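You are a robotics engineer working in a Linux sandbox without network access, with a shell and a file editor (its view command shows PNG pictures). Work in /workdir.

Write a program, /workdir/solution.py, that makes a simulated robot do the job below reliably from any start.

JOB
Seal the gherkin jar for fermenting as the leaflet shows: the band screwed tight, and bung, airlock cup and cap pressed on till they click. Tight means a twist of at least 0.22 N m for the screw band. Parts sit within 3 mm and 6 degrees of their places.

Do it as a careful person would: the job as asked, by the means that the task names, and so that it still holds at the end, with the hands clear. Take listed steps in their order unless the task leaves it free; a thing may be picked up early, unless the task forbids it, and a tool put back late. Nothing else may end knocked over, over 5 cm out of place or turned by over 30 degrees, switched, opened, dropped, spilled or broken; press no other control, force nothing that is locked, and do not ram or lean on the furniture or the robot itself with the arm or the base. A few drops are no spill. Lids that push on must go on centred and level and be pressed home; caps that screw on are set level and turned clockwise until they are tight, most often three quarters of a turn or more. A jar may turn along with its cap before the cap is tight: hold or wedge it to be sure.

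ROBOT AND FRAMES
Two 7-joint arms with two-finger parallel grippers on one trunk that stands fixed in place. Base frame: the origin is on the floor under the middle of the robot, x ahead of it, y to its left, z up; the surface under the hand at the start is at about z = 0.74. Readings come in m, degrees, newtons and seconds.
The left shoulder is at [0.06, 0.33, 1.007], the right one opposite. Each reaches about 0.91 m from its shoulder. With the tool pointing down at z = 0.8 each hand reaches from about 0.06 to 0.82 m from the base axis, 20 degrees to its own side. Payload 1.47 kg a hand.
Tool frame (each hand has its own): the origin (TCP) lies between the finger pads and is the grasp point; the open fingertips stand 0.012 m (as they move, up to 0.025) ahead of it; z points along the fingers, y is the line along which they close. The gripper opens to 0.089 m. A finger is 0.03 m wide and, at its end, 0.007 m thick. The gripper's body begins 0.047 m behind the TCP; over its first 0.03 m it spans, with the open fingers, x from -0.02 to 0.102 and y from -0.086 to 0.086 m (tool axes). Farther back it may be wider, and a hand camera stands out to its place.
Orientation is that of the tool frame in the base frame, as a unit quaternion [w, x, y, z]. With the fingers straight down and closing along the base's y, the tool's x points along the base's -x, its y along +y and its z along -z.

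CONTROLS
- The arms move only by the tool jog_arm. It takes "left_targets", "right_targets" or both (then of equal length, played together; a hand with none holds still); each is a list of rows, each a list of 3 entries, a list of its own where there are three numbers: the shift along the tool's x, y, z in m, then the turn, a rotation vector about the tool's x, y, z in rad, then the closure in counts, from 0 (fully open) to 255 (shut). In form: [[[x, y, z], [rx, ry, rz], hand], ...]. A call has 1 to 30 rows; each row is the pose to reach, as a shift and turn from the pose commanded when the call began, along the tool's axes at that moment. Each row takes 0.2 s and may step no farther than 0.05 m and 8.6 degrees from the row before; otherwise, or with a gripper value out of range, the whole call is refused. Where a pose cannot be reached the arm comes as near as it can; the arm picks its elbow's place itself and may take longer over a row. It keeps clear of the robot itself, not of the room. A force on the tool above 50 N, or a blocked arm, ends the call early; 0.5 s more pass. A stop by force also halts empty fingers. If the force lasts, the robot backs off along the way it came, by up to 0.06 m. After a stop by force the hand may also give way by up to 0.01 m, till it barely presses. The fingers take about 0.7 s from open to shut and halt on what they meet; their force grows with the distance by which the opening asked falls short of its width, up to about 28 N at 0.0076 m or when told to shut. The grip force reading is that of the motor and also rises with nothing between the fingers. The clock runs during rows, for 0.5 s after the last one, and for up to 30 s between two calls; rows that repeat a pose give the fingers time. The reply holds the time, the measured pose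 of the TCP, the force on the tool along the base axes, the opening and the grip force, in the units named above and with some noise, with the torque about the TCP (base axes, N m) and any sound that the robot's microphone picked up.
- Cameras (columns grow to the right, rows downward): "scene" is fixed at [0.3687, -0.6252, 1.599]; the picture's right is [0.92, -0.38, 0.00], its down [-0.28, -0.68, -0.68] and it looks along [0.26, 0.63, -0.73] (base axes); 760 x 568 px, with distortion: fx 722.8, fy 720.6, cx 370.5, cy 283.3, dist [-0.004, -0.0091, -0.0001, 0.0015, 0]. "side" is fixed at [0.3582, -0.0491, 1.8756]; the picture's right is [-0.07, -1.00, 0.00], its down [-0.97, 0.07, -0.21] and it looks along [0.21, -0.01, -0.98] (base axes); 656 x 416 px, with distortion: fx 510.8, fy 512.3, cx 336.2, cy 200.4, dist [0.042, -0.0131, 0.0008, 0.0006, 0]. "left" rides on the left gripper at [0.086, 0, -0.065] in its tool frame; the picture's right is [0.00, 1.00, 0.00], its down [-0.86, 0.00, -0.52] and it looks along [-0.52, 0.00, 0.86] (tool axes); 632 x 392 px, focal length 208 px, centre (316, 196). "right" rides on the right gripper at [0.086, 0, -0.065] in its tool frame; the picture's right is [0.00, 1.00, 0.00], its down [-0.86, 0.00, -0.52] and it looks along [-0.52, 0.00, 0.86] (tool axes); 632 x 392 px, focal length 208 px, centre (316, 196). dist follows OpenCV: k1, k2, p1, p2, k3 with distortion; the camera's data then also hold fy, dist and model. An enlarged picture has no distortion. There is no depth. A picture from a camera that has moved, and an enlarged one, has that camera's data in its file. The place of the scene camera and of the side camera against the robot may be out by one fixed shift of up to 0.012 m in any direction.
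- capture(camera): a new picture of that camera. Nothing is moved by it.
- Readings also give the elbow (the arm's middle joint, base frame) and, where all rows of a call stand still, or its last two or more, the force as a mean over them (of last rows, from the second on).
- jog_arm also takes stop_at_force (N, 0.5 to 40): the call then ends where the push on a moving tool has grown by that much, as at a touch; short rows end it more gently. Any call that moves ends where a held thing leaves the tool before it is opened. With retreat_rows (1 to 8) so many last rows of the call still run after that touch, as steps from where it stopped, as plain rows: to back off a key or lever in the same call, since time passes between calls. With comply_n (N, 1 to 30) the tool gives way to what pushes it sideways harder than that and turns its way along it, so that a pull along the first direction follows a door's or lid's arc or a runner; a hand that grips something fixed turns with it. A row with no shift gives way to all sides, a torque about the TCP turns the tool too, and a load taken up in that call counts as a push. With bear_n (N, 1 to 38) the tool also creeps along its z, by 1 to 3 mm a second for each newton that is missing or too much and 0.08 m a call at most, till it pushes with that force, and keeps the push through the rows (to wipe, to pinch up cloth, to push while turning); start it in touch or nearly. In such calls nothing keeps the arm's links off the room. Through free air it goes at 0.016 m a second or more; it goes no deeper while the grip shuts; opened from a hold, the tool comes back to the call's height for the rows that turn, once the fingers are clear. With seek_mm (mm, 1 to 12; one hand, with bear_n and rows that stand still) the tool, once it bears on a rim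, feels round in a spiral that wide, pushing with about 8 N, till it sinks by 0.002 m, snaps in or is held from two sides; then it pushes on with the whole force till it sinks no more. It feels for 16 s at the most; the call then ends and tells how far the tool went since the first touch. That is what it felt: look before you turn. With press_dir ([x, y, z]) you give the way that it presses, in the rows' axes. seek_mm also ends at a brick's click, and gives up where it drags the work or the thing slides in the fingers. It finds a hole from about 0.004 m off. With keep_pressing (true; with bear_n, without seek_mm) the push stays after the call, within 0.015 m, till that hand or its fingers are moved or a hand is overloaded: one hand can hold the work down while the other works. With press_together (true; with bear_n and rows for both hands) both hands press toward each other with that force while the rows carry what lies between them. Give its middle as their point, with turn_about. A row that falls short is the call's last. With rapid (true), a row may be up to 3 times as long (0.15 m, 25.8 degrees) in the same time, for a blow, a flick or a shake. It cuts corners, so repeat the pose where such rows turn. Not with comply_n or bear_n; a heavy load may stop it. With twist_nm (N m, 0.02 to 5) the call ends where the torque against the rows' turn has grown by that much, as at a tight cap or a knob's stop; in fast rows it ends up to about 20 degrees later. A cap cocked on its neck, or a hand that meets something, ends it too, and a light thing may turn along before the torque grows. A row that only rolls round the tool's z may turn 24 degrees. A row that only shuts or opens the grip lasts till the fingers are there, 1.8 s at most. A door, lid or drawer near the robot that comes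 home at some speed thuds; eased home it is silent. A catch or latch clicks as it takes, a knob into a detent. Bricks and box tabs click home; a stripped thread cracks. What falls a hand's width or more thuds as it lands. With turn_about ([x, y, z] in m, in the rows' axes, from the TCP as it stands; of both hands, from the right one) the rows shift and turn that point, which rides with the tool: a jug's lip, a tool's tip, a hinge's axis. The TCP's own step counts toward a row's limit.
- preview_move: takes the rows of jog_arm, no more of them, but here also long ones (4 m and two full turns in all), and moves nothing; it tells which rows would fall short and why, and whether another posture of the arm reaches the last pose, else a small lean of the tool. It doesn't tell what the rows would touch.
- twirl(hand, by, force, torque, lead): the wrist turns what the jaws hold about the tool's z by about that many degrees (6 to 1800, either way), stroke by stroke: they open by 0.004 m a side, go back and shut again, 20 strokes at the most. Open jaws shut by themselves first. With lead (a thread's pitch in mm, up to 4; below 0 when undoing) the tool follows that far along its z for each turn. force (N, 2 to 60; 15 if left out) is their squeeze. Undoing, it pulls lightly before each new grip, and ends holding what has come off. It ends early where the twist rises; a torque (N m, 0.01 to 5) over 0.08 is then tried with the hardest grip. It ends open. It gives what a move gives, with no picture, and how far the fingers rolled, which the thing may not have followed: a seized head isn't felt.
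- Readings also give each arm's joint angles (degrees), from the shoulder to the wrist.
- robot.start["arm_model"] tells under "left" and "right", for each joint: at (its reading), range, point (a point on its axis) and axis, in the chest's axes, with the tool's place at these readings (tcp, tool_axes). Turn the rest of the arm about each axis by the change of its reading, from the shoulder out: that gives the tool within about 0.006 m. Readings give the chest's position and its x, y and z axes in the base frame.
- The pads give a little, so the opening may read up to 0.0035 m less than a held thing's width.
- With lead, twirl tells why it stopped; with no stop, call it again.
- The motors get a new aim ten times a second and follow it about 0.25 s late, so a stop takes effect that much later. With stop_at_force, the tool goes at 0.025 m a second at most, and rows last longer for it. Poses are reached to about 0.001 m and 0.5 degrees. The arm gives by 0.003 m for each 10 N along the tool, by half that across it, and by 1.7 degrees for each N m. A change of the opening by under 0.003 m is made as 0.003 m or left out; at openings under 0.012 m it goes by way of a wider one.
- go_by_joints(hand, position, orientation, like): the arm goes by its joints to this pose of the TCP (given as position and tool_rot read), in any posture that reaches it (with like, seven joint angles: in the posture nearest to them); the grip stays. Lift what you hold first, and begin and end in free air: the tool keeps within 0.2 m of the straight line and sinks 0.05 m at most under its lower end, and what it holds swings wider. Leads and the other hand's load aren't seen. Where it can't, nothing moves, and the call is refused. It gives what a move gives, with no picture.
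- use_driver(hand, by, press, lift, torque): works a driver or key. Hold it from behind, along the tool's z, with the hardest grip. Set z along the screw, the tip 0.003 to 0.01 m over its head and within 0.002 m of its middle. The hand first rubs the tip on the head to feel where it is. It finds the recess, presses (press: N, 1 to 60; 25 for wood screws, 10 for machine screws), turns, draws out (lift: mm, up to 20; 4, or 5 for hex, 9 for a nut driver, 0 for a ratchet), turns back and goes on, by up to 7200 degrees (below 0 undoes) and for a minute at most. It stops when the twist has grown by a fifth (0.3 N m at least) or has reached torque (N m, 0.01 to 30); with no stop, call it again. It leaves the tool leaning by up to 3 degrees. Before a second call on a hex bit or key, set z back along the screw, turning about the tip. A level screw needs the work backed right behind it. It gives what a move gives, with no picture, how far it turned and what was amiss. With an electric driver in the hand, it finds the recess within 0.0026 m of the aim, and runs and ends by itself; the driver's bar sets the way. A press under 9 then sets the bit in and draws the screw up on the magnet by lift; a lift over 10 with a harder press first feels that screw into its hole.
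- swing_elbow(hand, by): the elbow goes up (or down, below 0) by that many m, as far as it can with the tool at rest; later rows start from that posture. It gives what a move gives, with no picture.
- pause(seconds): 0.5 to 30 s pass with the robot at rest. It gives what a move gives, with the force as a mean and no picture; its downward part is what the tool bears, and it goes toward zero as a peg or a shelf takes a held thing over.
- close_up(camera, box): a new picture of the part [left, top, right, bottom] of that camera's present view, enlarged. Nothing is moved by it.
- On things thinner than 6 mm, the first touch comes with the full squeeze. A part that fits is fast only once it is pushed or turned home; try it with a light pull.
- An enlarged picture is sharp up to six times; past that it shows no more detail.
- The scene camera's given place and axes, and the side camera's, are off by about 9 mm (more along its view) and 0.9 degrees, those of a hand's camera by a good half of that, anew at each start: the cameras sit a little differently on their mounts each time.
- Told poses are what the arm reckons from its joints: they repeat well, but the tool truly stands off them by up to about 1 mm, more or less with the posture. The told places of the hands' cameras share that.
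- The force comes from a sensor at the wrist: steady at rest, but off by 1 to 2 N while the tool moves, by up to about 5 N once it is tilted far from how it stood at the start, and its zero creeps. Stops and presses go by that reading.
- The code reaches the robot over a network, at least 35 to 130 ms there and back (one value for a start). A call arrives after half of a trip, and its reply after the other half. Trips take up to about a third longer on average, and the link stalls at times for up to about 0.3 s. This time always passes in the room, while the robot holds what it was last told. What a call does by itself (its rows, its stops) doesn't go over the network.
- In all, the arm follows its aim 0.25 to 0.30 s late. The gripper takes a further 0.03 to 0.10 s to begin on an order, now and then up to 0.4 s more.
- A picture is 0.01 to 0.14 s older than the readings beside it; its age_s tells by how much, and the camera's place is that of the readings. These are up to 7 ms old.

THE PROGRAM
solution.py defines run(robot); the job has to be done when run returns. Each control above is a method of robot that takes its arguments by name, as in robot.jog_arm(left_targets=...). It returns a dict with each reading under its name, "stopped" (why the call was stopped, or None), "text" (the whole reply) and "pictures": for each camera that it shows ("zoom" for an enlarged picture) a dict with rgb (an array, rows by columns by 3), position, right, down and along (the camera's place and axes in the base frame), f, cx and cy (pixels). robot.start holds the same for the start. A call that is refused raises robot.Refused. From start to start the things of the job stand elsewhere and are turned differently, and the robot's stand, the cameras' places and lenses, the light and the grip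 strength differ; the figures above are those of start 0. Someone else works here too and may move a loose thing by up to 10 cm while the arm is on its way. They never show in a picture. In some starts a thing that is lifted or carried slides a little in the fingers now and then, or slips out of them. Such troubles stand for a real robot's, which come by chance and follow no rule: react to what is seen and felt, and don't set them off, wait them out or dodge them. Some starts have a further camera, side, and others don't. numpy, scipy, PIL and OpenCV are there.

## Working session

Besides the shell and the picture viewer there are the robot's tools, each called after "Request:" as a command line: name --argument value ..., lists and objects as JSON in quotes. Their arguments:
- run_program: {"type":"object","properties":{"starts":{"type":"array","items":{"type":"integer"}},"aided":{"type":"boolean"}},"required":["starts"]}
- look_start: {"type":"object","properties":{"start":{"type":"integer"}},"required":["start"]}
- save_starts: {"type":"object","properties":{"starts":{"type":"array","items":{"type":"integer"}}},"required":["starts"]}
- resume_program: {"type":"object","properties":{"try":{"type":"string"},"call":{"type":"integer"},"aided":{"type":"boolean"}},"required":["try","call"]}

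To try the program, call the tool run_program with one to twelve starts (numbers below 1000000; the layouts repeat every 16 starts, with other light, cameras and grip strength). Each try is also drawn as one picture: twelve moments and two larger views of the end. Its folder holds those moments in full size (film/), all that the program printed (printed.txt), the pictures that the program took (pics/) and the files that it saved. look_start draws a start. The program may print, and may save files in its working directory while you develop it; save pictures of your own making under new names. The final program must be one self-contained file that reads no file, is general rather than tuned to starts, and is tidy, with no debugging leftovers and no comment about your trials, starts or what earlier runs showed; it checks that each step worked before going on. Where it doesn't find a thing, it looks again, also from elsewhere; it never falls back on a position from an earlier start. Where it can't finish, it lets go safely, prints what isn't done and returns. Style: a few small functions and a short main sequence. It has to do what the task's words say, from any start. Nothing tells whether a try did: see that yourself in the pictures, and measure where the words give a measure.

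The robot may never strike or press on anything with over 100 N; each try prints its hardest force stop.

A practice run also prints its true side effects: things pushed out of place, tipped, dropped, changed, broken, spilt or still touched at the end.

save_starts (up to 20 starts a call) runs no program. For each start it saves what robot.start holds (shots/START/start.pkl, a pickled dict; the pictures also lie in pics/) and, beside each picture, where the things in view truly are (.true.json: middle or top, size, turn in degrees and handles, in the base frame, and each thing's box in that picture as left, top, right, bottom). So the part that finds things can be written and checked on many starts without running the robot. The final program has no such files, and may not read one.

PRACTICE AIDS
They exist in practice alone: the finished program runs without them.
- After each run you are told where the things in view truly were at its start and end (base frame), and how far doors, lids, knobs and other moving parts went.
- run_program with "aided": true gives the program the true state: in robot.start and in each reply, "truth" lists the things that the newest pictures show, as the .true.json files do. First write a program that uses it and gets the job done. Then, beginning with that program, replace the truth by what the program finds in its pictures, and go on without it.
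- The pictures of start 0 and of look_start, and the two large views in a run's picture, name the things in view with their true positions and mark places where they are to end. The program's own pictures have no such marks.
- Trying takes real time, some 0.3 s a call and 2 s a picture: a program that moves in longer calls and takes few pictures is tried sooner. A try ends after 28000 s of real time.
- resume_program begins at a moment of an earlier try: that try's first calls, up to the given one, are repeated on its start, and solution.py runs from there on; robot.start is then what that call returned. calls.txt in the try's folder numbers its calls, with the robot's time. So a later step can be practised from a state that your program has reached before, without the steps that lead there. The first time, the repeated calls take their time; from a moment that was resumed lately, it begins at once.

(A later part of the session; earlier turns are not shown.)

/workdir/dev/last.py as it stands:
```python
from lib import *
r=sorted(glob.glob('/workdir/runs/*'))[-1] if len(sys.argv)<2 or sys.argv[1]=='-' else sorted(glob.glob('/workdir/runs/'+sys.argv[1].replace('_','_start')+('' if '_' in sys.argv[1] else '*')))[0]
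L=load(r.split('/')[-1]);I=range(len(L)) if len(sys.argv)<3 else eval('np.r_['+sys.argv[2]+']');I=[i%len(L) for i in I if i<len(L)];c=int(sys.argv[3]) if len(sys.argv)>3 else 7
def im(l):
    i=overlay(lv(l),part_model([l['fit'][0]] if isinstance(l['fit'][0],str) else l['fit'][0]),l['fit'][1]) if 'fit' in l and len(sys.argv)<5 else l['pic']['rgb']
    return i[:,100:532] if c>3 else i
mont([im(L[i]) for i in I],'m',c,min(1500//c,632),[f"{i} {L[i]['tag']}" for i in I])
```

```bash
cd /workdir && sed -n '/^== /,$p' runs/026_start33/out.txt | cut -c1-200 | tail -n +121 | grep -v 'find jar\|grip'; echo ======; sed -n '/^== /,$p' runs/026_start45/out.txt | grep -v '^  #\| grip\|PLAN.*None' | cut -c1-170 | head -50
```

```text
  #135 check_hold cup [-17.3   0.   21.1] d [ 2.6  0.  -1.6] tilt 109.0 da 0.2 sh 0.66 0.1s
973 touch<put_on left 18.2 l [559.9 -65.2 995.4] F [0.  2.5 0.5] T [-0.17 -0.02 -0.28] gap 0.0336 22.4 ['stopped in row 9 (left hand): touch']
990 press<put_on left -0.2 l [564.5 -66.8 995.2] F [-1.5  6.1  7.2] T [ 0.01  0.02 -0.26] gap 0.0336 21.6 ['the left tool went since the first touch: [0.0048, -0.0017, 0.0]']
   TRUE [('cup', [0.574, -0.078, 0.972], 156.0, 0), ('jar', [0.578, -0.071, 0.829], 85.0, 0)]
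cup: the cup doesn't go into its place
1001 touch<set_down left 4.1 l [614.5  60.6 785.2] F [0.  0.3 0.1] T [-0.07  0.    0.02] gap 0.0336 22.8 ['stopped in row 10 (left hand): touch']
  #138 find cup [590.9  62.3 773.2] d [-2.1 -7.2  2.1] tilt 89.0 da 1.6 sh 0.73 0.3s
== cup state 11 t 1025.1
PLAN cup [ 0.579 -0.069  0.915] left pitch 70 hold [-62.7  -0.   41.3] lean/twist [(21, 3), (70, -2)] 0.1s
  #140 sight cup [590.9  62.4 771.2] d [ 0.  0. -2.] tilt 90.0 da 1.0 sh 0.74 0.3s
  #142 check_hold cup [-23.8  -0.   27.3] d [ 0.3  0.  -0. ] tilt 110.3 da 0.3 sh 0.72 0.1s
  #143 sight bung [572.3 -75.4 912.6] d [-6.5 -6.4 -8.7] tilt 0.4 da 0.0 sh 0.72 0.2s
  #145 check_hold cup [-23.9  -0.   27.4] d [-0.1  0.   0.1] tilt 110.3 da 0.0 sh 0.70 0.1s
1062 touch<put_on left 18.8 l [ 559.4  -64.4 1004.7] F [0.1 2.9 0.4] T [-0.16  0.   -0.29] gap 0.0339 22.7 ['stopped in row 9 (left hand): touch']
1079 press<put_on left -0.8 l [ 559.6  -65.1 1003.9] F [1.6 4.7 4.7] T [-0.1  -0.19 -0.29] gap 0.0336 23.0 ['the left tool went since the first touch: [0.0005, -0.0006, -0.0006]']
   TRUE [('cup', [0.57, -0.077, 0.972], -168.0, 3), ('jar', [0.578, -0.071, 0.829], 84.0, 0)]
cup: the cup doesn't go into its place
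1088 touch<set_down left 4.4 l [621.5  53.1 788.7] F [-0.1  0.4 -0.2] T [-0.07  0.    0.02] gap 0.0336 21.6 ['stopped in row 10 (left hand): touch']
  #148 find cup [590.   58.6 771.4] d [-0.7 -3.5 -0.1] tilt 88.9 da 1.2 sh 0.77 0.3s
== cup state 12 t 1113.1
PLAN cup [ 0.578 -0.069  0.916] left pitch 70 hold [-53.3  -0.   37.9] lean/twist [(21, 3), (70, -2)] 0.2s
  #150 sight cup [590.1  59.  770.7] d [ 0.1  0.5 -0.7] tilt 89.3 da 0.6 sh 0.78 0.4s
  #152 check_hold cup [-15.   0.  24.] d [-0.3  0.   0.2] tilt 109.9 da 0.1 sh 0.70 0.2s
  #153 sight bung [572.8 -74.9 911.3] d [ -5.7  -5.9 -10.4] tilt 0.6 da 0.0 sh 0.70 0.2s
  #155 check_hold cup [-14.9   0.   24. ] d [ 0.1  0.  -0.1] tilt 110.0 da 0.0 sh 0.75 0.1s
1149 touch<put_on left 18.8 l [559.6 -64.3 995. ] F [0.4 2.3 0.3] T [-0.2  -0.01 -0.32] gap 0.0339 23.3 ['stopped in row 8 (left hand): touch']
1166 press<put_on left -0.2 l [551.  -64.3 994.8] F [4.2 4.4 7.5] T [-0.16 -0.39 -0.27] gap 0.0339 23.8 ['the left tool went since the first touch: [-0.0082, 0.0, -0.0001]']
   TRUE [('cup', [0.561, -0.077, 0.97], -153.0, 5), ('jar', [0.576, -0.071, 0.829], 84.0, 0)]
cup: the cup doesn't go into its place
1177 touch<set_down left 4.3 l [611.3  53.8 788.4] F [-0.1  0.5  0.7] T [-0.07  0.03  0.03] gap 0.0339 23.5 ['stopped in row 10 (left hand): touch']
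  #158 find cup [591.   57.6 770.1] d [ 1.3 -1.6 -0.9] tilt 88.8 da 0.6 sh 0.77 0.4s
== cup state 13 t 1201.3
PLAN cup [ 0.576 -0.069  0.917] left pitch 70 hold [-53.3  -0.   37.9] lean/twist [(21, 3), (70, -2)] 0.2s
  #160 sight cup [591.5  58.9 771.1] d [0.4 1.3 1.1] tilt 89.1 da 0.5 sh 0.75 0.4s
  #162 check_hold cup [-14.9   0.   24.1] d [-0.2  0.   0.2] tilt 109.6 da 0.4 sh 0.72 0.1s
  #163 sight bung [570.2 -74.6 910.9] d [ -5.4  -5.7 -11.8] tilt 0.3 da 0.0 sh 0.60 0.2s
  #165 check_hold cup [-15.   0.  24.] d [-0.1  0.  -0. ] tilt 109.4 da 0.3 sh 0.69 0.1s
1238 touch<put_on left 18.8 l [557.  -63.2 994.9] F [0.2 2.6 0.3] T [-0.18 -0.03 -0.31] gap 0.0339 25.1 ['stopped in row 7 (left hand): touch']
1247 press<put_on left -15.7 l [562.8 -59.3 979.2] F [0.1 2.7 1.5] T [-0.17 -0.02 -0.32] gap 0.0339 24.1 ['the left tool went since the first touch: [0.0059, 0.0042, -0.0155]', 'stopped in row 2 (left
1270 touch<press_home left 5.9 r [ 577.6  -71.6 1023.3] F [-0.3 -0.4  0.2] T [ 0.08 -0.01  0.  ] gap 0.0189 0.2 ['stopped in row 11 (right hand): touch']
1273 press<press_home left -1.8 r [ 578.6  -69.3 1021.5] F [-6.2 -2.3 37.3] T [-0.19  0.61 -0.04] gap 0.0173 3.2 ['heard: snap']
1275 press<press_home left 0.6 r [ 577.6  -71.1 1022.1] F [-0.9 -0.7  0.7] T [0.04 0.   0.  ] gap 0.0184 0.0 ['stopped in row 6 (right hand): the held thing left the tool']
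  #166 sight cup [577.1 -68.6 957.3] d [-0.2  3.1  1.3] tilt 0.5 da 0.5 sh 0.75 0.3s
   TRUE [('cup', [0.576, -0.07, 0.956], -152.0, 0), ('jar', [0.576, -0.071, 0.829], 85.0, 0)]
== bell state 14 t 1281.2
PLAN bell [ 0.577 -0.072  0.946] right pitch 0 hold [ 0.  -0.  62.2] lean/twist [(1, 26), (0, 3)] 3.7s
  #168 sight bell [ 720.2 -288.8  777.4] d [-1.4 -0.1 -0.4] tilt 0.3 da 0.3 sh 0.98 0.3s
  #170 check_hold bell [-0.5 -0.  39.7] d [-0.5  0.   0.5] tilt 179.8 da 0.2 sh 0.97 0.1s
  #171 sight cup [576.9 -68.6 956.8] d [-0.5  3.1  0.8] tilt 0.1 da 0.1 sh 0.75 0.3s
  #173 check_hold bell [-0.3 -0.  39.4] d [ 0.2  0.  -0.3] tilt 179.8 da 0.0 sh 0.98 0.1s
  #174 sight bell [578.5 -68.  969.9] d [1.5 0.6 0.9] tilt 0.5 da 0.5 sh 0.91 0.3s
   TRUE [('bell', [0.578, -0.07, 0.969], 18.0, 0), ('jar', [0.576, -0.071, 0.829], 85.0, 0)]
== cap state 15 t 1332.3
PLAN cap [ 0.577 -0.069  0.986] right pitch 0 hold [ 0.  -0.  25.1] lean/twist [(1, -5), (0, 3)] 0.2s
  #176 sight cap [ 538.2 -338.6  761.8] d [-1.2 -0.1  0.1] tilt 1.1 da 0.5 sh 0.97 0.3s
  #178 check_hold cap [-0.8  0.  19.1] d [-0.8  0.   0.9] tilt 179.2 da 0.8 sh 0.99 0.1s
  #179 sight cup [576.5 -68.6 956.9] d [-0.4  0.1  0.9] tilt 0.2 da 0.2 sh 0.76 0.3s
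  #181 check_hold cap [-0.8  0.  19. ] d [ 0.   0.  -0.1] tilt 179.1 da 0.1 sh 0.98 0.1s
1369 touch<put_on left 3.4 r [ 577.   -68.6 1013.4] F [-0.4 -0.1  0.2] T [-0.01 -0.03 -0.01] gap 0.0403 24.9 ['stopped in row 19 (right hand): touch']
1381 touch<press_home left 5.7 r [ 576.3  -68.7 1026. ] F [-0.6 -0.2  0.4] T [ 0.   -0.03  0.  ] gap 0.0144 0.0 ['stopped in row 12 (right hand): touch']
1384 press<press_home left -1.7 r [ 577.7  -68.1 1024.3] F [-7.3 -4.7 38.1] T [-0.41  0.67  0.  ] gap 0.0109 2.0 ['heard: snap']
  #182 sight cap [576.9 -68.4 994. ] d [0.5 0.5 1. ] tilt 1.2 da 1.2 sh 0.96 0.4s
   TRUE [('cap', [0.576, -0.07, 0.993], -58.0, 0), ('jar', [0.576, -0.071, 0.829], 85.0, 0)]
The jar is sealed.
======
== weight state 0 t 134.9
PLAN jar [0.603 0.121 0.754] left pitch 0 hold [  0.   -0.  152.5] lean/twist [(1, -4), (0, 1)] 0.2s
PLAN weight [0.605 0.12  0.878] left pitch 0 hold [ 0.  -0.  42.3] lean/twist [(1, -1), (0, 1)] 0.4s
203 touch<put_on left 2.1 l [604.8 120.3 920.2] F [0.1 0.1 0.1] T [-0.04 -0.01  0.  ] gap 0.0139 17.7 ['stopped in row 30 (left hand): touch']
   TRUE [('weight', [0.605, 0.12, 0.889], -146.0, 0), ('jar', [0.605, 0.12, 0.829], 104.0, 0)]
== seal state 1 t 211.8
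PLAN seal [0.605 0.12  0.897] left pitch 40 hold [-16.7  21.2  28.8] lean/twist [(39, 39), (40, -1)] 0.4s
243 touch<put_on left 3.4 l [608.6 141.6 935.2] F [0.4 0.1 0.6] T [ 0.    0.07 -0.01] gap 0.0084 11.4 ['stopped in row 10 (left hand): touch']
273 touch<press_home left 10.6 l [604.9 119.4 937.1] F [0.4 0.1 0.1] T [-0.02  0.07  0.02] gap 0.0357 0.1 ['stopped in row 9 (left hand): touch']
276 press<press_home left -5.8 l [606.  119.3 931.3] F [-5.   1.7 15.3] T [0.05 0.31 0.01] gap 0.0365 1.4 []
   TRUE [('seal', [0.605, 0.12, 0.902], 179.0, 0), ('jar', [0.605, 0.12, 0.829], 104.0, 0)]
== lid state 2 t 284.2
PLAN lid [0.605 0.12  0.901] left pitch 0 hold [ 0.  -0.  35.6] lean/twist [(0, 5), (0, 1)] 0.2s
317 touch<put_on left 5.4 l [605.5 120.  940.6] F [-0.1  0.  -0.4] T [0.   0.05 0.01] gap 0.0241 27.5 ['stopped in row 10 (left hand): touch']
335 press<put_on left -4.9 l [606.2 124.2 935.7] F [ 0.3 -2.3  6.1] T [-0.08  0.14 -0.02] gap 0.0241 27.1 ['the left tool went since the first touch: [0.0004, 0.0043, -0.
   TRUE [('lid', [0.606, 0.125, 0.911], -140.0, 0), ('jar', [0.606, 0.124, 0.829], 103.0, 0)]
== band state 3 t 344.6
PLAN band [0.606 0.125 0.894] left pitch 0 hold [ 0.  -0.  22.2] lean/twist [(0, 2), (0, 1)] 0.2s
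381 touch<put_on left 8.0 l [606.3 124.6 923.1] F [0.8 0.  0.1] T [-0.03  0.07  0.  ] gap 0.0597 27.8 ['stopped in row 24 (left hand): touch']
472 screw_band<fit_on left -0.4 l [605.9 124.5 913.3] F [-0.5  0.2 -0.1] T [ 0.    0.04 -0.28] gap 0.0592 23.4 ['stopped in row 10 (left hand): the torque grew by the amo
478 tight l [606.2 125.  913.4] F [ 0.3 -0.3 -0.1] T [-0.01  0.05  0.35] gap 0.0597 27.2 []
   TRUE [('band', [0.606, 0.125, 0.903], 86.0, 0), ('jar', [0.606, 0.125, 0.829], 103.0, 0)]
== bung state 4 t 502.4
PLAN bung [0.606 0.125 0.911] left pitch 0 hold [ 0.  -0.  37.1] lean/twist [(1, 0), (0, 1)] 1.1s
537 touch<put_on left 9.9 l [609.1 123.7 958.4] F [0.5 0.2 0.5] T [-0.03  0.09  0.  ] gap 0.0229 17.5 ['stopped in row 12 (left hand): touch']
554 press<put_on left -1.9 l [612.7 126.  956.5] F [-4.5 -1.1  8.8] T [-0.05  0.19  0.  ] gap 0.0229 17.2 ['the left tool went since the first touch: [0.0034, 0.0025, -0.
567 touch<press_home left 13.4 l [608.8 128.  964.6] F [0.3 0.1 0. ] T [-0.02  0.05  0.  ] gap 0.0081 0.1 ['stopped in row 8 (left hand): touch']
569 press<press_home left -8.8 l [611.5 125.9 955.8] F [-9.9  4.  37.6] T [ 0.11  0.61 -0.02] gap 0.0084 0.2 ['heard: snap']
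   TRUE [('bung', [0.611, 0.126, 0.921], 94.0, 0), ('jar', [0.61, 0.125, 0.829], 104.0, 0)]
== cup state 5 t 577.1
PLAN cup [0.609 0.128 0.915] left pitch 60 hold [-58.1  -0.   50.9] lean/twist [(30, -145), (60, 0)] 0.2s
621 touch<put_on left 18.6 l [ 588.8  126.9 1006.6] F [-0.1  0.4  0.5] T [ 0.04  0.04 -0.04] gap 0.0331 27.8 ['stopped in row 8 (left hand): touch']
638 press<put_on left -0.3 l [ 596.   127.3 1006.3] F [ 3.9 -1.   6. ] T [-0.07 -0.27 -0.03] gap 0.0331 27.1 ['the left tool went since the first touch: [0.0071, 0.0006, 
   TRUE [('cup', [0.608, 0.122, 0.972], 171.0, 1), ('jar', [0.612, 0.125, 0.829], 103.0, 0)]
cup: the cup doesn't go into its place
649 touch<set_down left 3.8 l [699.5  15.2 786. ] F [0.1 0.4 0.8] T [-0.02  0.1  -0.03] gap 0.0331 27.4 ['stopped in row 10 (left hand): touch']
== cup state 6 t 670.7
PLAN cup [0.613 0.125 0.915] left pitch 60 hold [-58.1  -0.   50.9] lean/twist [(29, -146), (60, 1)] 0.1s
   TRUE [('cup', [0.614, 0.126, 1.012], 170.0, 2), ('jar', [0.612, 0.125, 0.829], 103.0, 0)]
cup: the left arm fell short (out of reach)
711 touch<set_down left 4.3 l [699.   15.6 786.5] F [0.5 0.6 1. ] T [-0.05  0.15 -0.05] gap 0.0336 22.7 ['stopped in row 10 (left hand): touch']
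== cup state 7 t 732.1
PLAN cup [0.613 0.125 0.915] left pitch 60 hold [-58.1  -0.   50.9] lean/twist [(29, -145), (60, 1)] 0.1s
   TRUE [('cup', [0.614, 0.125, 1.012], 172.0, 2), ('jar', [0.612, 0.125, 0.829], 103.0, 0)]
cup: the left arm fell short (out of reach)
774 touch<set_down left 4.0 l [700.3  15.6 786.3] F [0.  0.4 0.4] T [-0.03  0.04 -0.04] gap 0.0331 27.2 ['stopped in row 10 (left hand): touch']
== cup state 8 t 796.7
PLAN cup [0.613 0.125 0.916] left pitch 60 hold [-58.1  -0.   50.9] lean/twist [(30, -145), (60, 1)] 0.1s
   TRUE [('cup', [0.613, 0.129, 1.013], 172.0, 1), ('jar', [0.612, 0.125, 0.829], 103.0, 0)]
cup: the bung isn't where it should be
```

```bash
cd /workdir && python dev/last.py 026_33 105:109,132:136 4
```

```text
(no output)
```

View /workdir/pics/m.png

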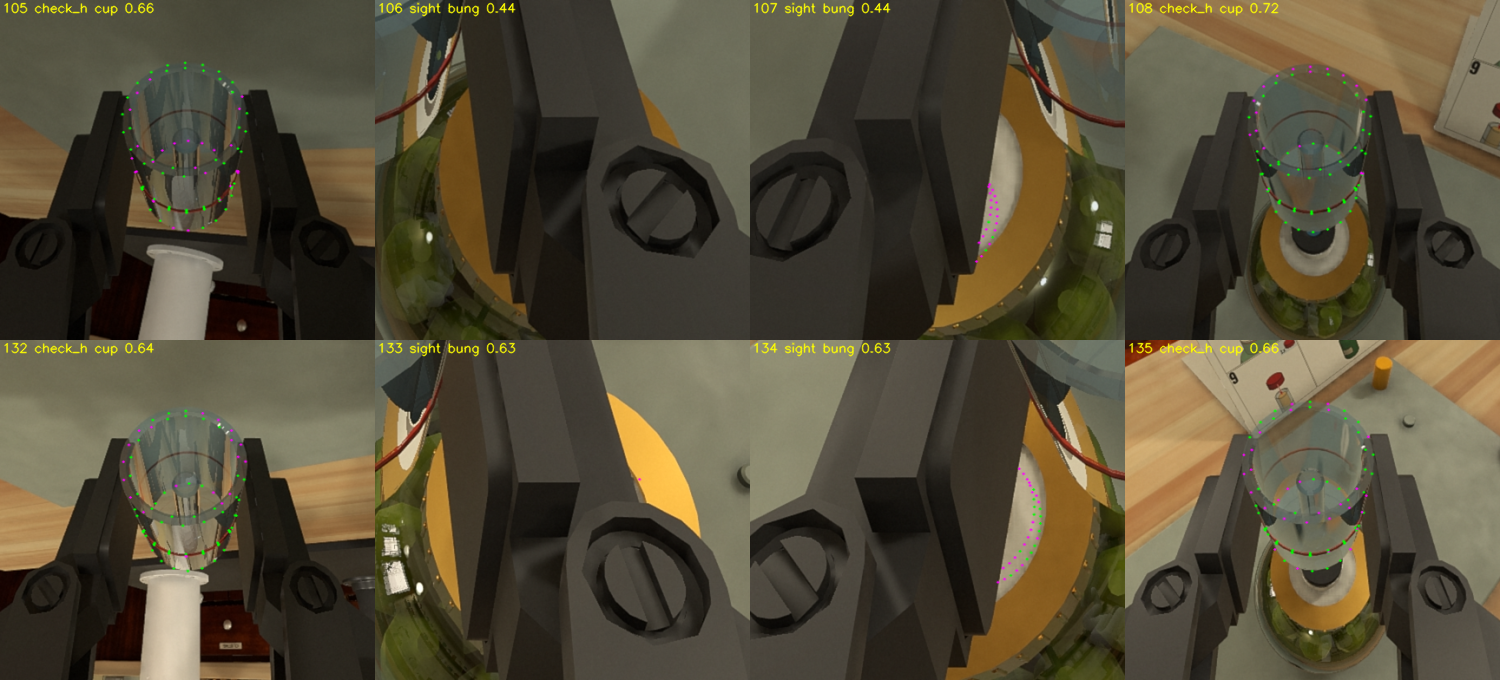

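```bash
cd /workdir && wc -l src/*.py && cat src/a_base.py src/b_vision.py
```

```text
  190 src/a_base.py
  204 src/b_vision.py
  166 src/c_arm.py
  174 src/d_scene.py
   99 src/e_plan.py
  175 src/f_steps.py
  190 src/g_fit.py
 1198 total
"""Seal the gherkin jar: weight, seal, lid, band, bung, airlock cup, bell and cap, in that order.

Lengths are in metres unless a table says mm. A pose is a 4 x 4 matrix. Every part is round: its
frame has the origin in the middle of its underside and z along its axis, upward once fitted.
"""
import re
from collections import namedtuple
from copy import copy
from dataclasses import dataclass
from functools import cached_property, lru_cache
from itertools import product

import cv2
import numpy as np
from scipy import ndimage
from scipy.spatial import cKDTree
from scipy.spatial.transform import Rotation

MM = 0.001
DEG = np.pi / 180
X, Y, Z = np.eye(3)
TABLE, BOARD = 0.740, 0.754

# Half cross-sections: (radius, height) in mm, counter-clockwise round the material.
PROFILES = {
    "jar": [(0, 0), (46, 0), (49, 4), (49, 95), (42.1, 115), (26.15, 125), (26.15, 150), (22, 150), (22, 124), (0, 124)],
    "weight": [(0, 0), (17.8, 0), (19.45, 1.9), (19.45, 9.55), (18.45, 11), (7, 11), (7, 22), (6, 23), (0, 23)],
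    "seal": [(17.95, 0), (20.3, 0), (21.4, 1), (21.4, 7), (26, 7), (26, 10), (18.65, 10), (17.95, 9.15)],
    "lid": [(12, 0), (16.8, 0), (16.8, 6), (26, 6), (26, 9), (12, 9), (12, 20), (8.65, 20), (7.4, 18.8), (7.4, 6), (12, 6)],
    "band": [(27.5, 0), (29.8, 0), (29.8, 18), (19.4, 18), (19.4, 15.9), (27.5, 15.9)],
    "bung": [(4.3, 0), (6.4, 0), (7.1, 1), (7.1, 10), (11.5, 10), (11.5, 20), (5.85, 20), (4.3, 18.55)],
    "cup": [(0, 0), (4, 0), (4, 16), (7, 16), (7, 28), (16.85, 28), (16.85, 52.2), (17.3, 52.2), (17.3, 53.3),
            (16.85, 53.3), (16.85, 82), (15, 82), (15, 31), (0, 31)],
    "bell": [(8.5, 0), (11, 0), (11, 44.75), (10, 46), (0, 46), (0, 43), (8.5, 43)],
    "cap": [(17.5, 0), (20.15, 0), (20.15, 12.75), (19.2, 14), (0, 14), (0, 11), (17.5, 11)],
}

# seat: height over the jar's foot once fitted. width, low, high: where the pads take it; aside: how far
# off its axis. squeeze: how much less the jaws are asked to open. drop: how far over its seat it is let
# go. proud: how far over its seat it may stand before it is pressed or screwed home. All in mm.
# lean: the most that the tool may lean while fitting it, in degrees.
Kind = namedtuple("Kind", "seat width low high aside squeeze drop proud lean")
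KINDS = {
    "jar": Kind(0, 52.3, 125, 150, 0, 15, 0, 0, 45),
    "weight": Kind(124, 14, 15, 22, 0, 9, 0, 4, 0),
    "seal": Kind(143, 9.5, 6, 10, 21.2, 6, 4.5, 10, 40),
    "lid": Kind(147, 24, 9, 20, 0, 9, 0, 4, 20),
    "band": Kind(140, 59.6, 4, 18, 0, 9, 0, 9, 0),
    "bung": Kind(157, 23, 10, 20, 0, 7, 0, 8, 30),
    "cup": Kind(161, 33.7, 30, 80, 0, 9, 0, 10, 100),
    "bell": Kind(192, 22, 10, 45, 0, 9, 15, 4, 45),
    "cap": Kind(232, 40.3, 0, 13, 0, 9, 0, 8, 30),
}
PARTS = list(KINDS)[1:]
CLEAR = ("jar", "cup")


# ---------------------------------------------------------------- geometry

def norm(v):
    return np.linalg.norm(v, axis=-1)


def unit(v):
    return np.asarray(v) / (norm(v)[..., None] + 1e-12)


def angle(a, b):
    return np.arccos(np.clip(a @ b, -1, 1))


def shift(v):
    pose = np.eye(4)
    pose[:3, 3] = v
    return pose


def turn(vector, about=(0, 0, 0)):
    pose = np.eye(4)
    pose[:3, :3] = cv2.Rodrigues(np.asarray(vector, float))[0]
    pose[:3, 3] = about - pose[:3, :3] @ about
    return pose


def turn_vector(pose):
    return Rotation.from_matrix(pose[:3, :3]).as_rotvec()


def swing(a, b):
    """The shortest turn that takes direction a to direction b."""
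    across = np.cross(a, b)
    return angle(a, b) * (unit(across) if norm(across) > 1e-9 else X)


def inverse(pose):
    return np.linalg.inv(pose)


def apply(pose, points):
    return np.asarray(points) @ pose[:3, :3].T + pose[:3, 3]


def raised(pose, height):
    return shift(Z * height) @ pose


def origin(pose):
    return pose[..., :3, 3]


def axis(pose):
    return pose[..., :3, 2]


def lattice(xs, ys, zs):
    return np.stack(np.meshgrid(xs, ys, zs, indexing="ij"), -1).reshape(-1, 3)


def span(reach, step):
    return np.arange(-round(reach / step), round(reach / step) + 1) * step


# ---------------------------------------------------------------- shapes

def size(name):
    """Radius and height of a part."""
    return np.max(PROFILES[name], 0) * MM


def extent(name):
    """Radius of the ball that holds a part."""
    return np.hypot(*size(name) * [1, 0.5])


def middle(name, pose):
    return apply(pose, Z * size(name)[1] / 2)


def mouth(name, pose):
    return apply(pose, Z * size(name)[1])


def fingertip(gap):
    """How far the fingertips stand ahead of the TCP at this opening."""
    return np.interp(gap / MM, [0, 8, 17, 37, 47, 58, 72, 81, 89], [24.8, 25.2, 25.4, 24.5, 23.4, 21.6, 18.3, 15.4, 12]) * MM


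def hand_boxes(gap):
    """The hand as boxes (low and high corner) in the tool frame: fingers, ribs, knuckles, links, body, camera."""
    g, t = gap / 2 / MM, fingertip(gap) / MM
    side = np.array([[(-15.5, g, t - 39), (15.5, g + 7.2, t)], [(-8, g + 7, t - 40), (8, g + 14, t - 11)],
                     [(-14, g + 3, t - 58), (14, g + 24, t - 39)], [(-14, g + 3, -85), (14, 47 + 0.9 * g, t - 56)]])
    mirrored = np.sort(side * [1, -1, 1], 1)
    rest = [[(-24, -50, -85), (26, 50, -46)], [(-40, -52, -165), (40, 52, -85)],
            [(-60, -19, -128), (-30, 19, -84)], [(70, -14, -102), (108, 14, -62)], [(40, -6, -140), (80, 6, -95)]]
    return np.concatenate([np.stack([side, mirrored], 1).reshape(-1, 2, 3), rest]) * MM


@lru_cache(None)
def hand_points(gap, coarse=1):
    """Points all over the hand (tool frame), and the room that each has to keep."""
    points, room = [], []
    for number, (low, high) in enumerate(hand_boxes(gap)):
        spacing, margin = (4 * MM, 0) if number < 4 else (11 * MM, 6 * MM)
        grid = lattice(*[np.linspace(a, b, int((b - a) / spacing / coarse) + 2) for a, b in zip(low, high)])
        points.extend(grid[((grid == low) | (grid == high)).any(1)])
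        room.extend([margin] * (len(points) - len(room)))
    return np.array(points), np.array(room)


@lru_cache(None)
def distance_map(name):
    """Signed distances to a part over its half cross-section, in cells of a quarter mm from 20 mm under it."""
    cells = np.zeros((760, 280), np.uint8)
    cv2.fillPoly(cells, [np.rint(np.add(PROFILES[name], [0, 20]) * 4).astype(np.int32)], 1)
    return (ndimage.distance_transform_edt(1 - cells) - ndimage.distance_transform_edt(cells)) * MM / 4


def part_distance(name, points):
    """How far points (part frame) are outside a part."""
    rows, columns = points[..., 2] * 4 / MM + 80.5, np.hypot(points[..., 0], points[..., 1]) * 4 / MM + 0.5
    row, column = np.clip(rows, 0, 759), np.minimum(columns, 279)
    return distance_map(name)[row.astype(int), column.astype(int)] + np.hypot(rows - row, columns - column) * MM / 4


def box_distance(points, low, high):
    beyond = np.maximum(np.subtract(low, points), points - high)
    return norm(np.maximum(beyond, 0)) + np.minimum(beyond.max(-1), 0)


# ---------------------------------------------------------------- fitting outlines to pictures

CAMERA_MOUNT = shift([0.086, 0, -0.065]) @ turn(-31.12 * DEG * Y) @ turn(90 * DEG * Z)
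FOCAL, FRAME = 207.7, np.array([632, 392])
DIRECTIONS = 12
SHIFTS, UPRIGHT = np.eye(6)[:3], np.eye(6)[[0, 1, 5]]


class View:
    """A hand camera's picture, with the poses of that camera and its hand."""

    def __init__(self, picture, hand, mount, gap):
        self.rgb = picture["rgb"].astype(np.float32)
        self.f, self.centre = picture["f"], np.array([picture["cx"], picture["cy"]]) - 0.5
        self.hand, self.pose, self.gap = hand, hand @ mount, gap

    def from_hand(self):
        """The same view, with the tool frame in place of the base frame."""
        view = copy(self)
        view.hand, view.pose = np.eye(4), inverse(self.hand) @ self.pose
        return view

    def project(self, points):
        v = (points - origin(self.pose)) @ self.pose[:3, :3]
        return v[..., :2] / np.maximum(v[..., 2:], 0.005) * self.f + self.centre

    def scale(self, point):
        """Pixels per metre at that point."""
        return self.f / max((point - origin(self.pose)) @ axis(self.pose), 0.02)

    def shows(self, points):
        """Which points lie in the picture and not behind the hand."""
        uv = self.project(points)
        seen = np.all((uv > 2) & (uv < FRAME - 3), -1)
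        eye, local = apply(inverse(self.hand), origin(self.pose)), apply(inverse(self.hand), points)
        for low, high in hand_boxes(self.gap)[:10]:
            a, b = (low - eye) / (local - eye + 1e-12), (high - eye) / (local - eye + 1e-12)
            enter, leave = np.minimum(a, b).max(-1), np.maximum(a, b).min(-1)
            seen &= (enter > leave) | (enter > 1) | (leave < 0)
        return seen

    @cached_property
    def edges(self):
        """Edge points to a fraction of a pixel, their normals' angles and their strengths (0 to 1)."""
        gx, gy = (ndimage.gaussian_filter(self.rgb, (1.1, 1.1, 0), order) for order in ((0, 1, 0), (1, 0, 0)))
        a, b = (gx * gx - gy * gy).sum(2), 2 * (gx * gy).sum(2)
        power = np.sqrt(np.hypot(a, b))
        floor = max(1.5, 2.5 * np.percentile(power, 35))
        v, u = np.nonzero(power > floor)
        normal, here = np.arctan2(b[v, u], a[v, u]) / 2, power[v, u]
        du, dv = np.cos(normal), np.sin(normal)
        before, after = (ndimage.map_coordinates(power, [v + k * dv, u + k * du], order=1) for k in (-1, 1))
        ridge = (here > before) & (here > after)
        step = 0.5 * (before - after) / np.minimum(before - 2 * here + after, -1e-6)
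        return np.c_[u + step * du, v + step * dv][ridge], normal[ridge], np.minimum(here[ridge] / (2.5 * floor), 1)

    @cached_property
    def edge_tree(self):
        uv, normal, strength = self.edges
        return cKDTree(edge_keys(uv, normal, strength))

    def edge_maps(self, blur):
        """For each direction, a map that is near 1 within about `blur` pixels of such an edge."""
        uv, normal, strength = self.edges
        u, v = np.clip(np.rint(uv), 0, FRAME - 1).astype(int).T
        maps = np.zeros((DIRECTIONS, *FRAME[::-1]), np.float32)
        for k, (least, worth) in product(range(DIRECTIONS), ((0.55, 0.6), (0.99, 1))):
            chosen = (np.cos(2 * (normal - k * np.pi / DIRECTIONS)) > 0.82) & (strength > least)
            empty = np.ones(FRAME[::-1], np.uint8)
            empty[v[chosen], u[chosen]] = 0
            distance = cv2.distanceTransform(empty, cv2.DIST_L2, 3)
            maps[k] = np.maximum(maps[k], worth / (1 + (np.minimum(distance, 99) / blur) ** 2))
        return maps


def edge_keys(uv, normal, strength):
    return np.c_[uv, 4 * np.cos(2 * normal), 4 * np.sin(2 * normal), 3 * (1 - strength)]


def outline(name, eye, spacing):
    """Points and tangents of the rims and contours of a part that face the eye (part frame)."""
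    corners = np.array(PROFILES[name]) * MM
    sides = np.roll(corners, -1, 0) - corners
    normals = unit(sides)[:, ::-1] * [1, -1]
    far, bearing = np.hypot(*eye[:2]), np.arctan2(eye[1], eye[0])
    points, tangents = [], []
    for (r, z), side, normal, previous in zip(corners, sides, normals, np.roll(normals, 1, 0)):
        a = np.linspace(0, 2 * np.pi, int(2 * np.pi * r / spacing), endpoint=False)
        sight = np.c_[far * np.cos(a - bearing) - r, np.full(len(a), eye[2] - z)]
        front, back = sight @ normal > 0, sight @ previous > 0
        a = a[front != back if normal @ previous > 0.74 else front | back]
        points.append(np.c_[r * np.cos(a), r * np.sin(a), np.full(len(a), z)])
        tangents.append(np.c_[-np.sin(a), np.cos(a), 0 * a])
        grazing = (normal[0] * r - normal[1] * (eye[2] - z)) / (normal[0] * far + 1e-12)
        if abs(grazing) < 1 and normal[0] > 0:
            count = int(norm(side) * np.sqrt(1 - grazing ** 2) * far / norm(eye - Z * z) / spacing)
            steps = (np.arange(count)[:, None] + 0.5) / max(count, 1)
            for a in bearing + np.arccos(grazing) * np.array([-1, 1]):
                plane = np.array([[np.cos(a), np.sin(a), 0], Z])
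                points.append(((r, z) + steps * side) @ plane)
                tangents.append(np.tile(unit(side) @ plane, (count, 1)))
    return np.concatenate(points), np.concatenate(tangents)


def part_model(names, coarse=1):
    """A function that gives the edges that a view shows of these parts, fitted together, for a pose of the first."""
    places = {name: Z * (KINDS[name].seat - KINDS[names[0]].seat) * MM for name in names}

    def model(view, pose):
        eye, edges = apply(inverse(pose), origin(view.pose)), []
        for name, place in places.items():
            points, tangents = outline(name, eye - place, coarse * np.hypot(*size(name)) / 16)
            points += place
            rays = points + unit(eye - points) * np.geomspace(0.8 * MM, 2 * extent(name), 60)[:, None, None]
            seen = view.shows(apply(pose, points))
            for other in {name, *places.keys() - CLEAR}:
                seen &= part_distance(other, rays - places[other]).min(0) > -0.3 * MM
            edges.append(np.array([apply(pose, points[seen]), tangents[seen] @ pose[:3, :3].T]))
        return np.concatenate(edges, 1)
    return model


def drawn(view, points, tangents):
    """Where edge points fall in a view, and the angles of their normals there."""
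    uv = view.project(points)
    along = view.project(points + 1e-5 * tangents) - uv
    return uv, np.arctan2(along[:, 0], -along[:, 1])


def match(view, points, tangents):
    """For each point the normal, the offset along it to the nearest like edge, and how unlike that is."""
    uv, normal = drawn(view, points, tangents)
    distance, nearest = view.edge_tree.query(edge_keys(uv, normal, np.ones(len(uv))))
    normal = np.c_[np.cos(normal), np.sin(normal)]
    offset = ((view.edges[0][nearest] - uv) * normal).sum(1)
    return normal, offset, np.sqrt(np.maximum(distance ** 2 - offset ** 2, 0))


@dataclass
class Fit:
    pose: np.ndarray
    score: float  # edge points found, less a share of those looked for
    share: float  # of the edge points looked for, the share found


def refine(model, views, pose, free=np.eye(6), widths=(3, 2, 1.5, 1, 1, 0.7, 0.7)):
    """Pull a model onto the views' edges. `free` spans the allowed shifts and turns (base axes)."""
    for width in widths:
        normal_matrix, pull, found, count = np.diag([1e6] * 3 + [1e3] * 3), np.zeros(6), 0, 0
        for view in views:
            points, tangents = model(view, pose)
            grain = max(1, 0.4 * MM * view.scale(origin(pose)))
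            normal, offset, unlike = (value / grain for value in match(view, points, tangents))
            uv = view.project(points)
            slope = np.stack([((view.project(points + 1e-5 * e) - uv) * normal).sum(1) for e in (X, Y, Z)], 1) / 1e-5
            slope = np.c_[slope, np.cross(points - origin(pose), slope)]
            like = 1 / (1 + (unlike / (1.5 + width)) ** 4)
            weight = like / (1 + (offset / width) ** 2) ** 1.5
            normal_matrix += slope.T * weight @ slope
            pull += slope.T @ (weight * offset)
            found, count = found + (like / (1 + (offset / 1.3) ** 4)).sum(), count + len(points)
        step = free.T @ np.linalg.solve(free @ normal_matrix @ free.T, free @ pull)
        pose = shift(step[:3]) @ turn(step[3:], origin(pose)) @ pose
    return Fit(pose, found - 0.4 * count, found / max(count, 20))


def scan(model, views, poses, shifts, blur, keep):
    """Try each pose at each shift against the views' edges; the `keep` best poses, shifted."""
    scores = np.zeros((len(poses), len(shifts)))
    for view in views:
        edge_maps = view.edge_maps(max(blur * view.scale(origin(poses[0])), 1.5)).ravel()
        moves = (shifts @ view.pose[:3, :3]).T.astype(np.float32)
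        for pose, score in zip(poses, scores):
            points, tangents = model(view, pose)
            x, y, depth = apply(inverse(view.pose), points).T.astype(np.float32)[:, None].copy() + moves[..., None]
            u, v = (np.clip(k / depth * view.f + float(c + 0.5), 0, float(n - 1)).astype(np.int32)
                    for k, c, n in zip((x, y), view.centre, FRAME))
            layer = np.rint(drawn(view, points, tangents)[1] / np.pi * DIRECTIONS).astype(np.int32) % DIRECTIONS
            score += edge_maps[(layer * int(FRAME[1]) + v) * int(FRAME[0]) + u].sum(1) - 0.4 * len(points)
    return [shift(shifts[scores[k].argmax()]) @ poses[k] for k in np.argsort(-scores.max(1))[:keep]]


def sheet_model(length, width):
    """The model of a rectangle that lies about the origin in the x-y plane."""
    corners = np.array([[1, 1, 0], [-1, 1, 0], [-1, -1, 0], [1, -1, 0]]) * [length / 2, width / 2, 0]
    sides = np.roll(corners, -1, 0) - corners
    points = (corners + sides * np.linspace(0.02, 0.98, 20)[:, None, None]).reshape(-1, 3)
    return lambda view, pose: (apply(pose, points), np.tile(unit(sides), (20, 1)) @ pose[:3, :3].T)


def fit_part(names, views, poses, shifts, keep=3, free=np.eye(6), blur=MM):
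    starts = scan(part_model(names, 2), views, poses, shifts, blur, keep)
    return max((refine(part_model(names), views, pose, free) for pose in starts), key=lambda fit: fit.score)


def fit_near(names, views, pose, level=False):
    """Fit parts whose pose is known to a few mm; with `level`, their axis is known too."""
    step = 1.5 * MM / extent(names[0])
    tilts = span(0 if level else 2 * step, step)
    poses = [turn(pose[:3, :3] @ tilt, middle(names[0], pose)) @ pose for tilt in lattice(tilts, tilts, [0])]
    shifts = lattice(span(0.006, MM), span(0.006, MM), span(0.009, MM))
    return fit_part(names, views, poses, shifts, free=SHIFTS if level else np.eye(6), blur=0.7 * MM)
```

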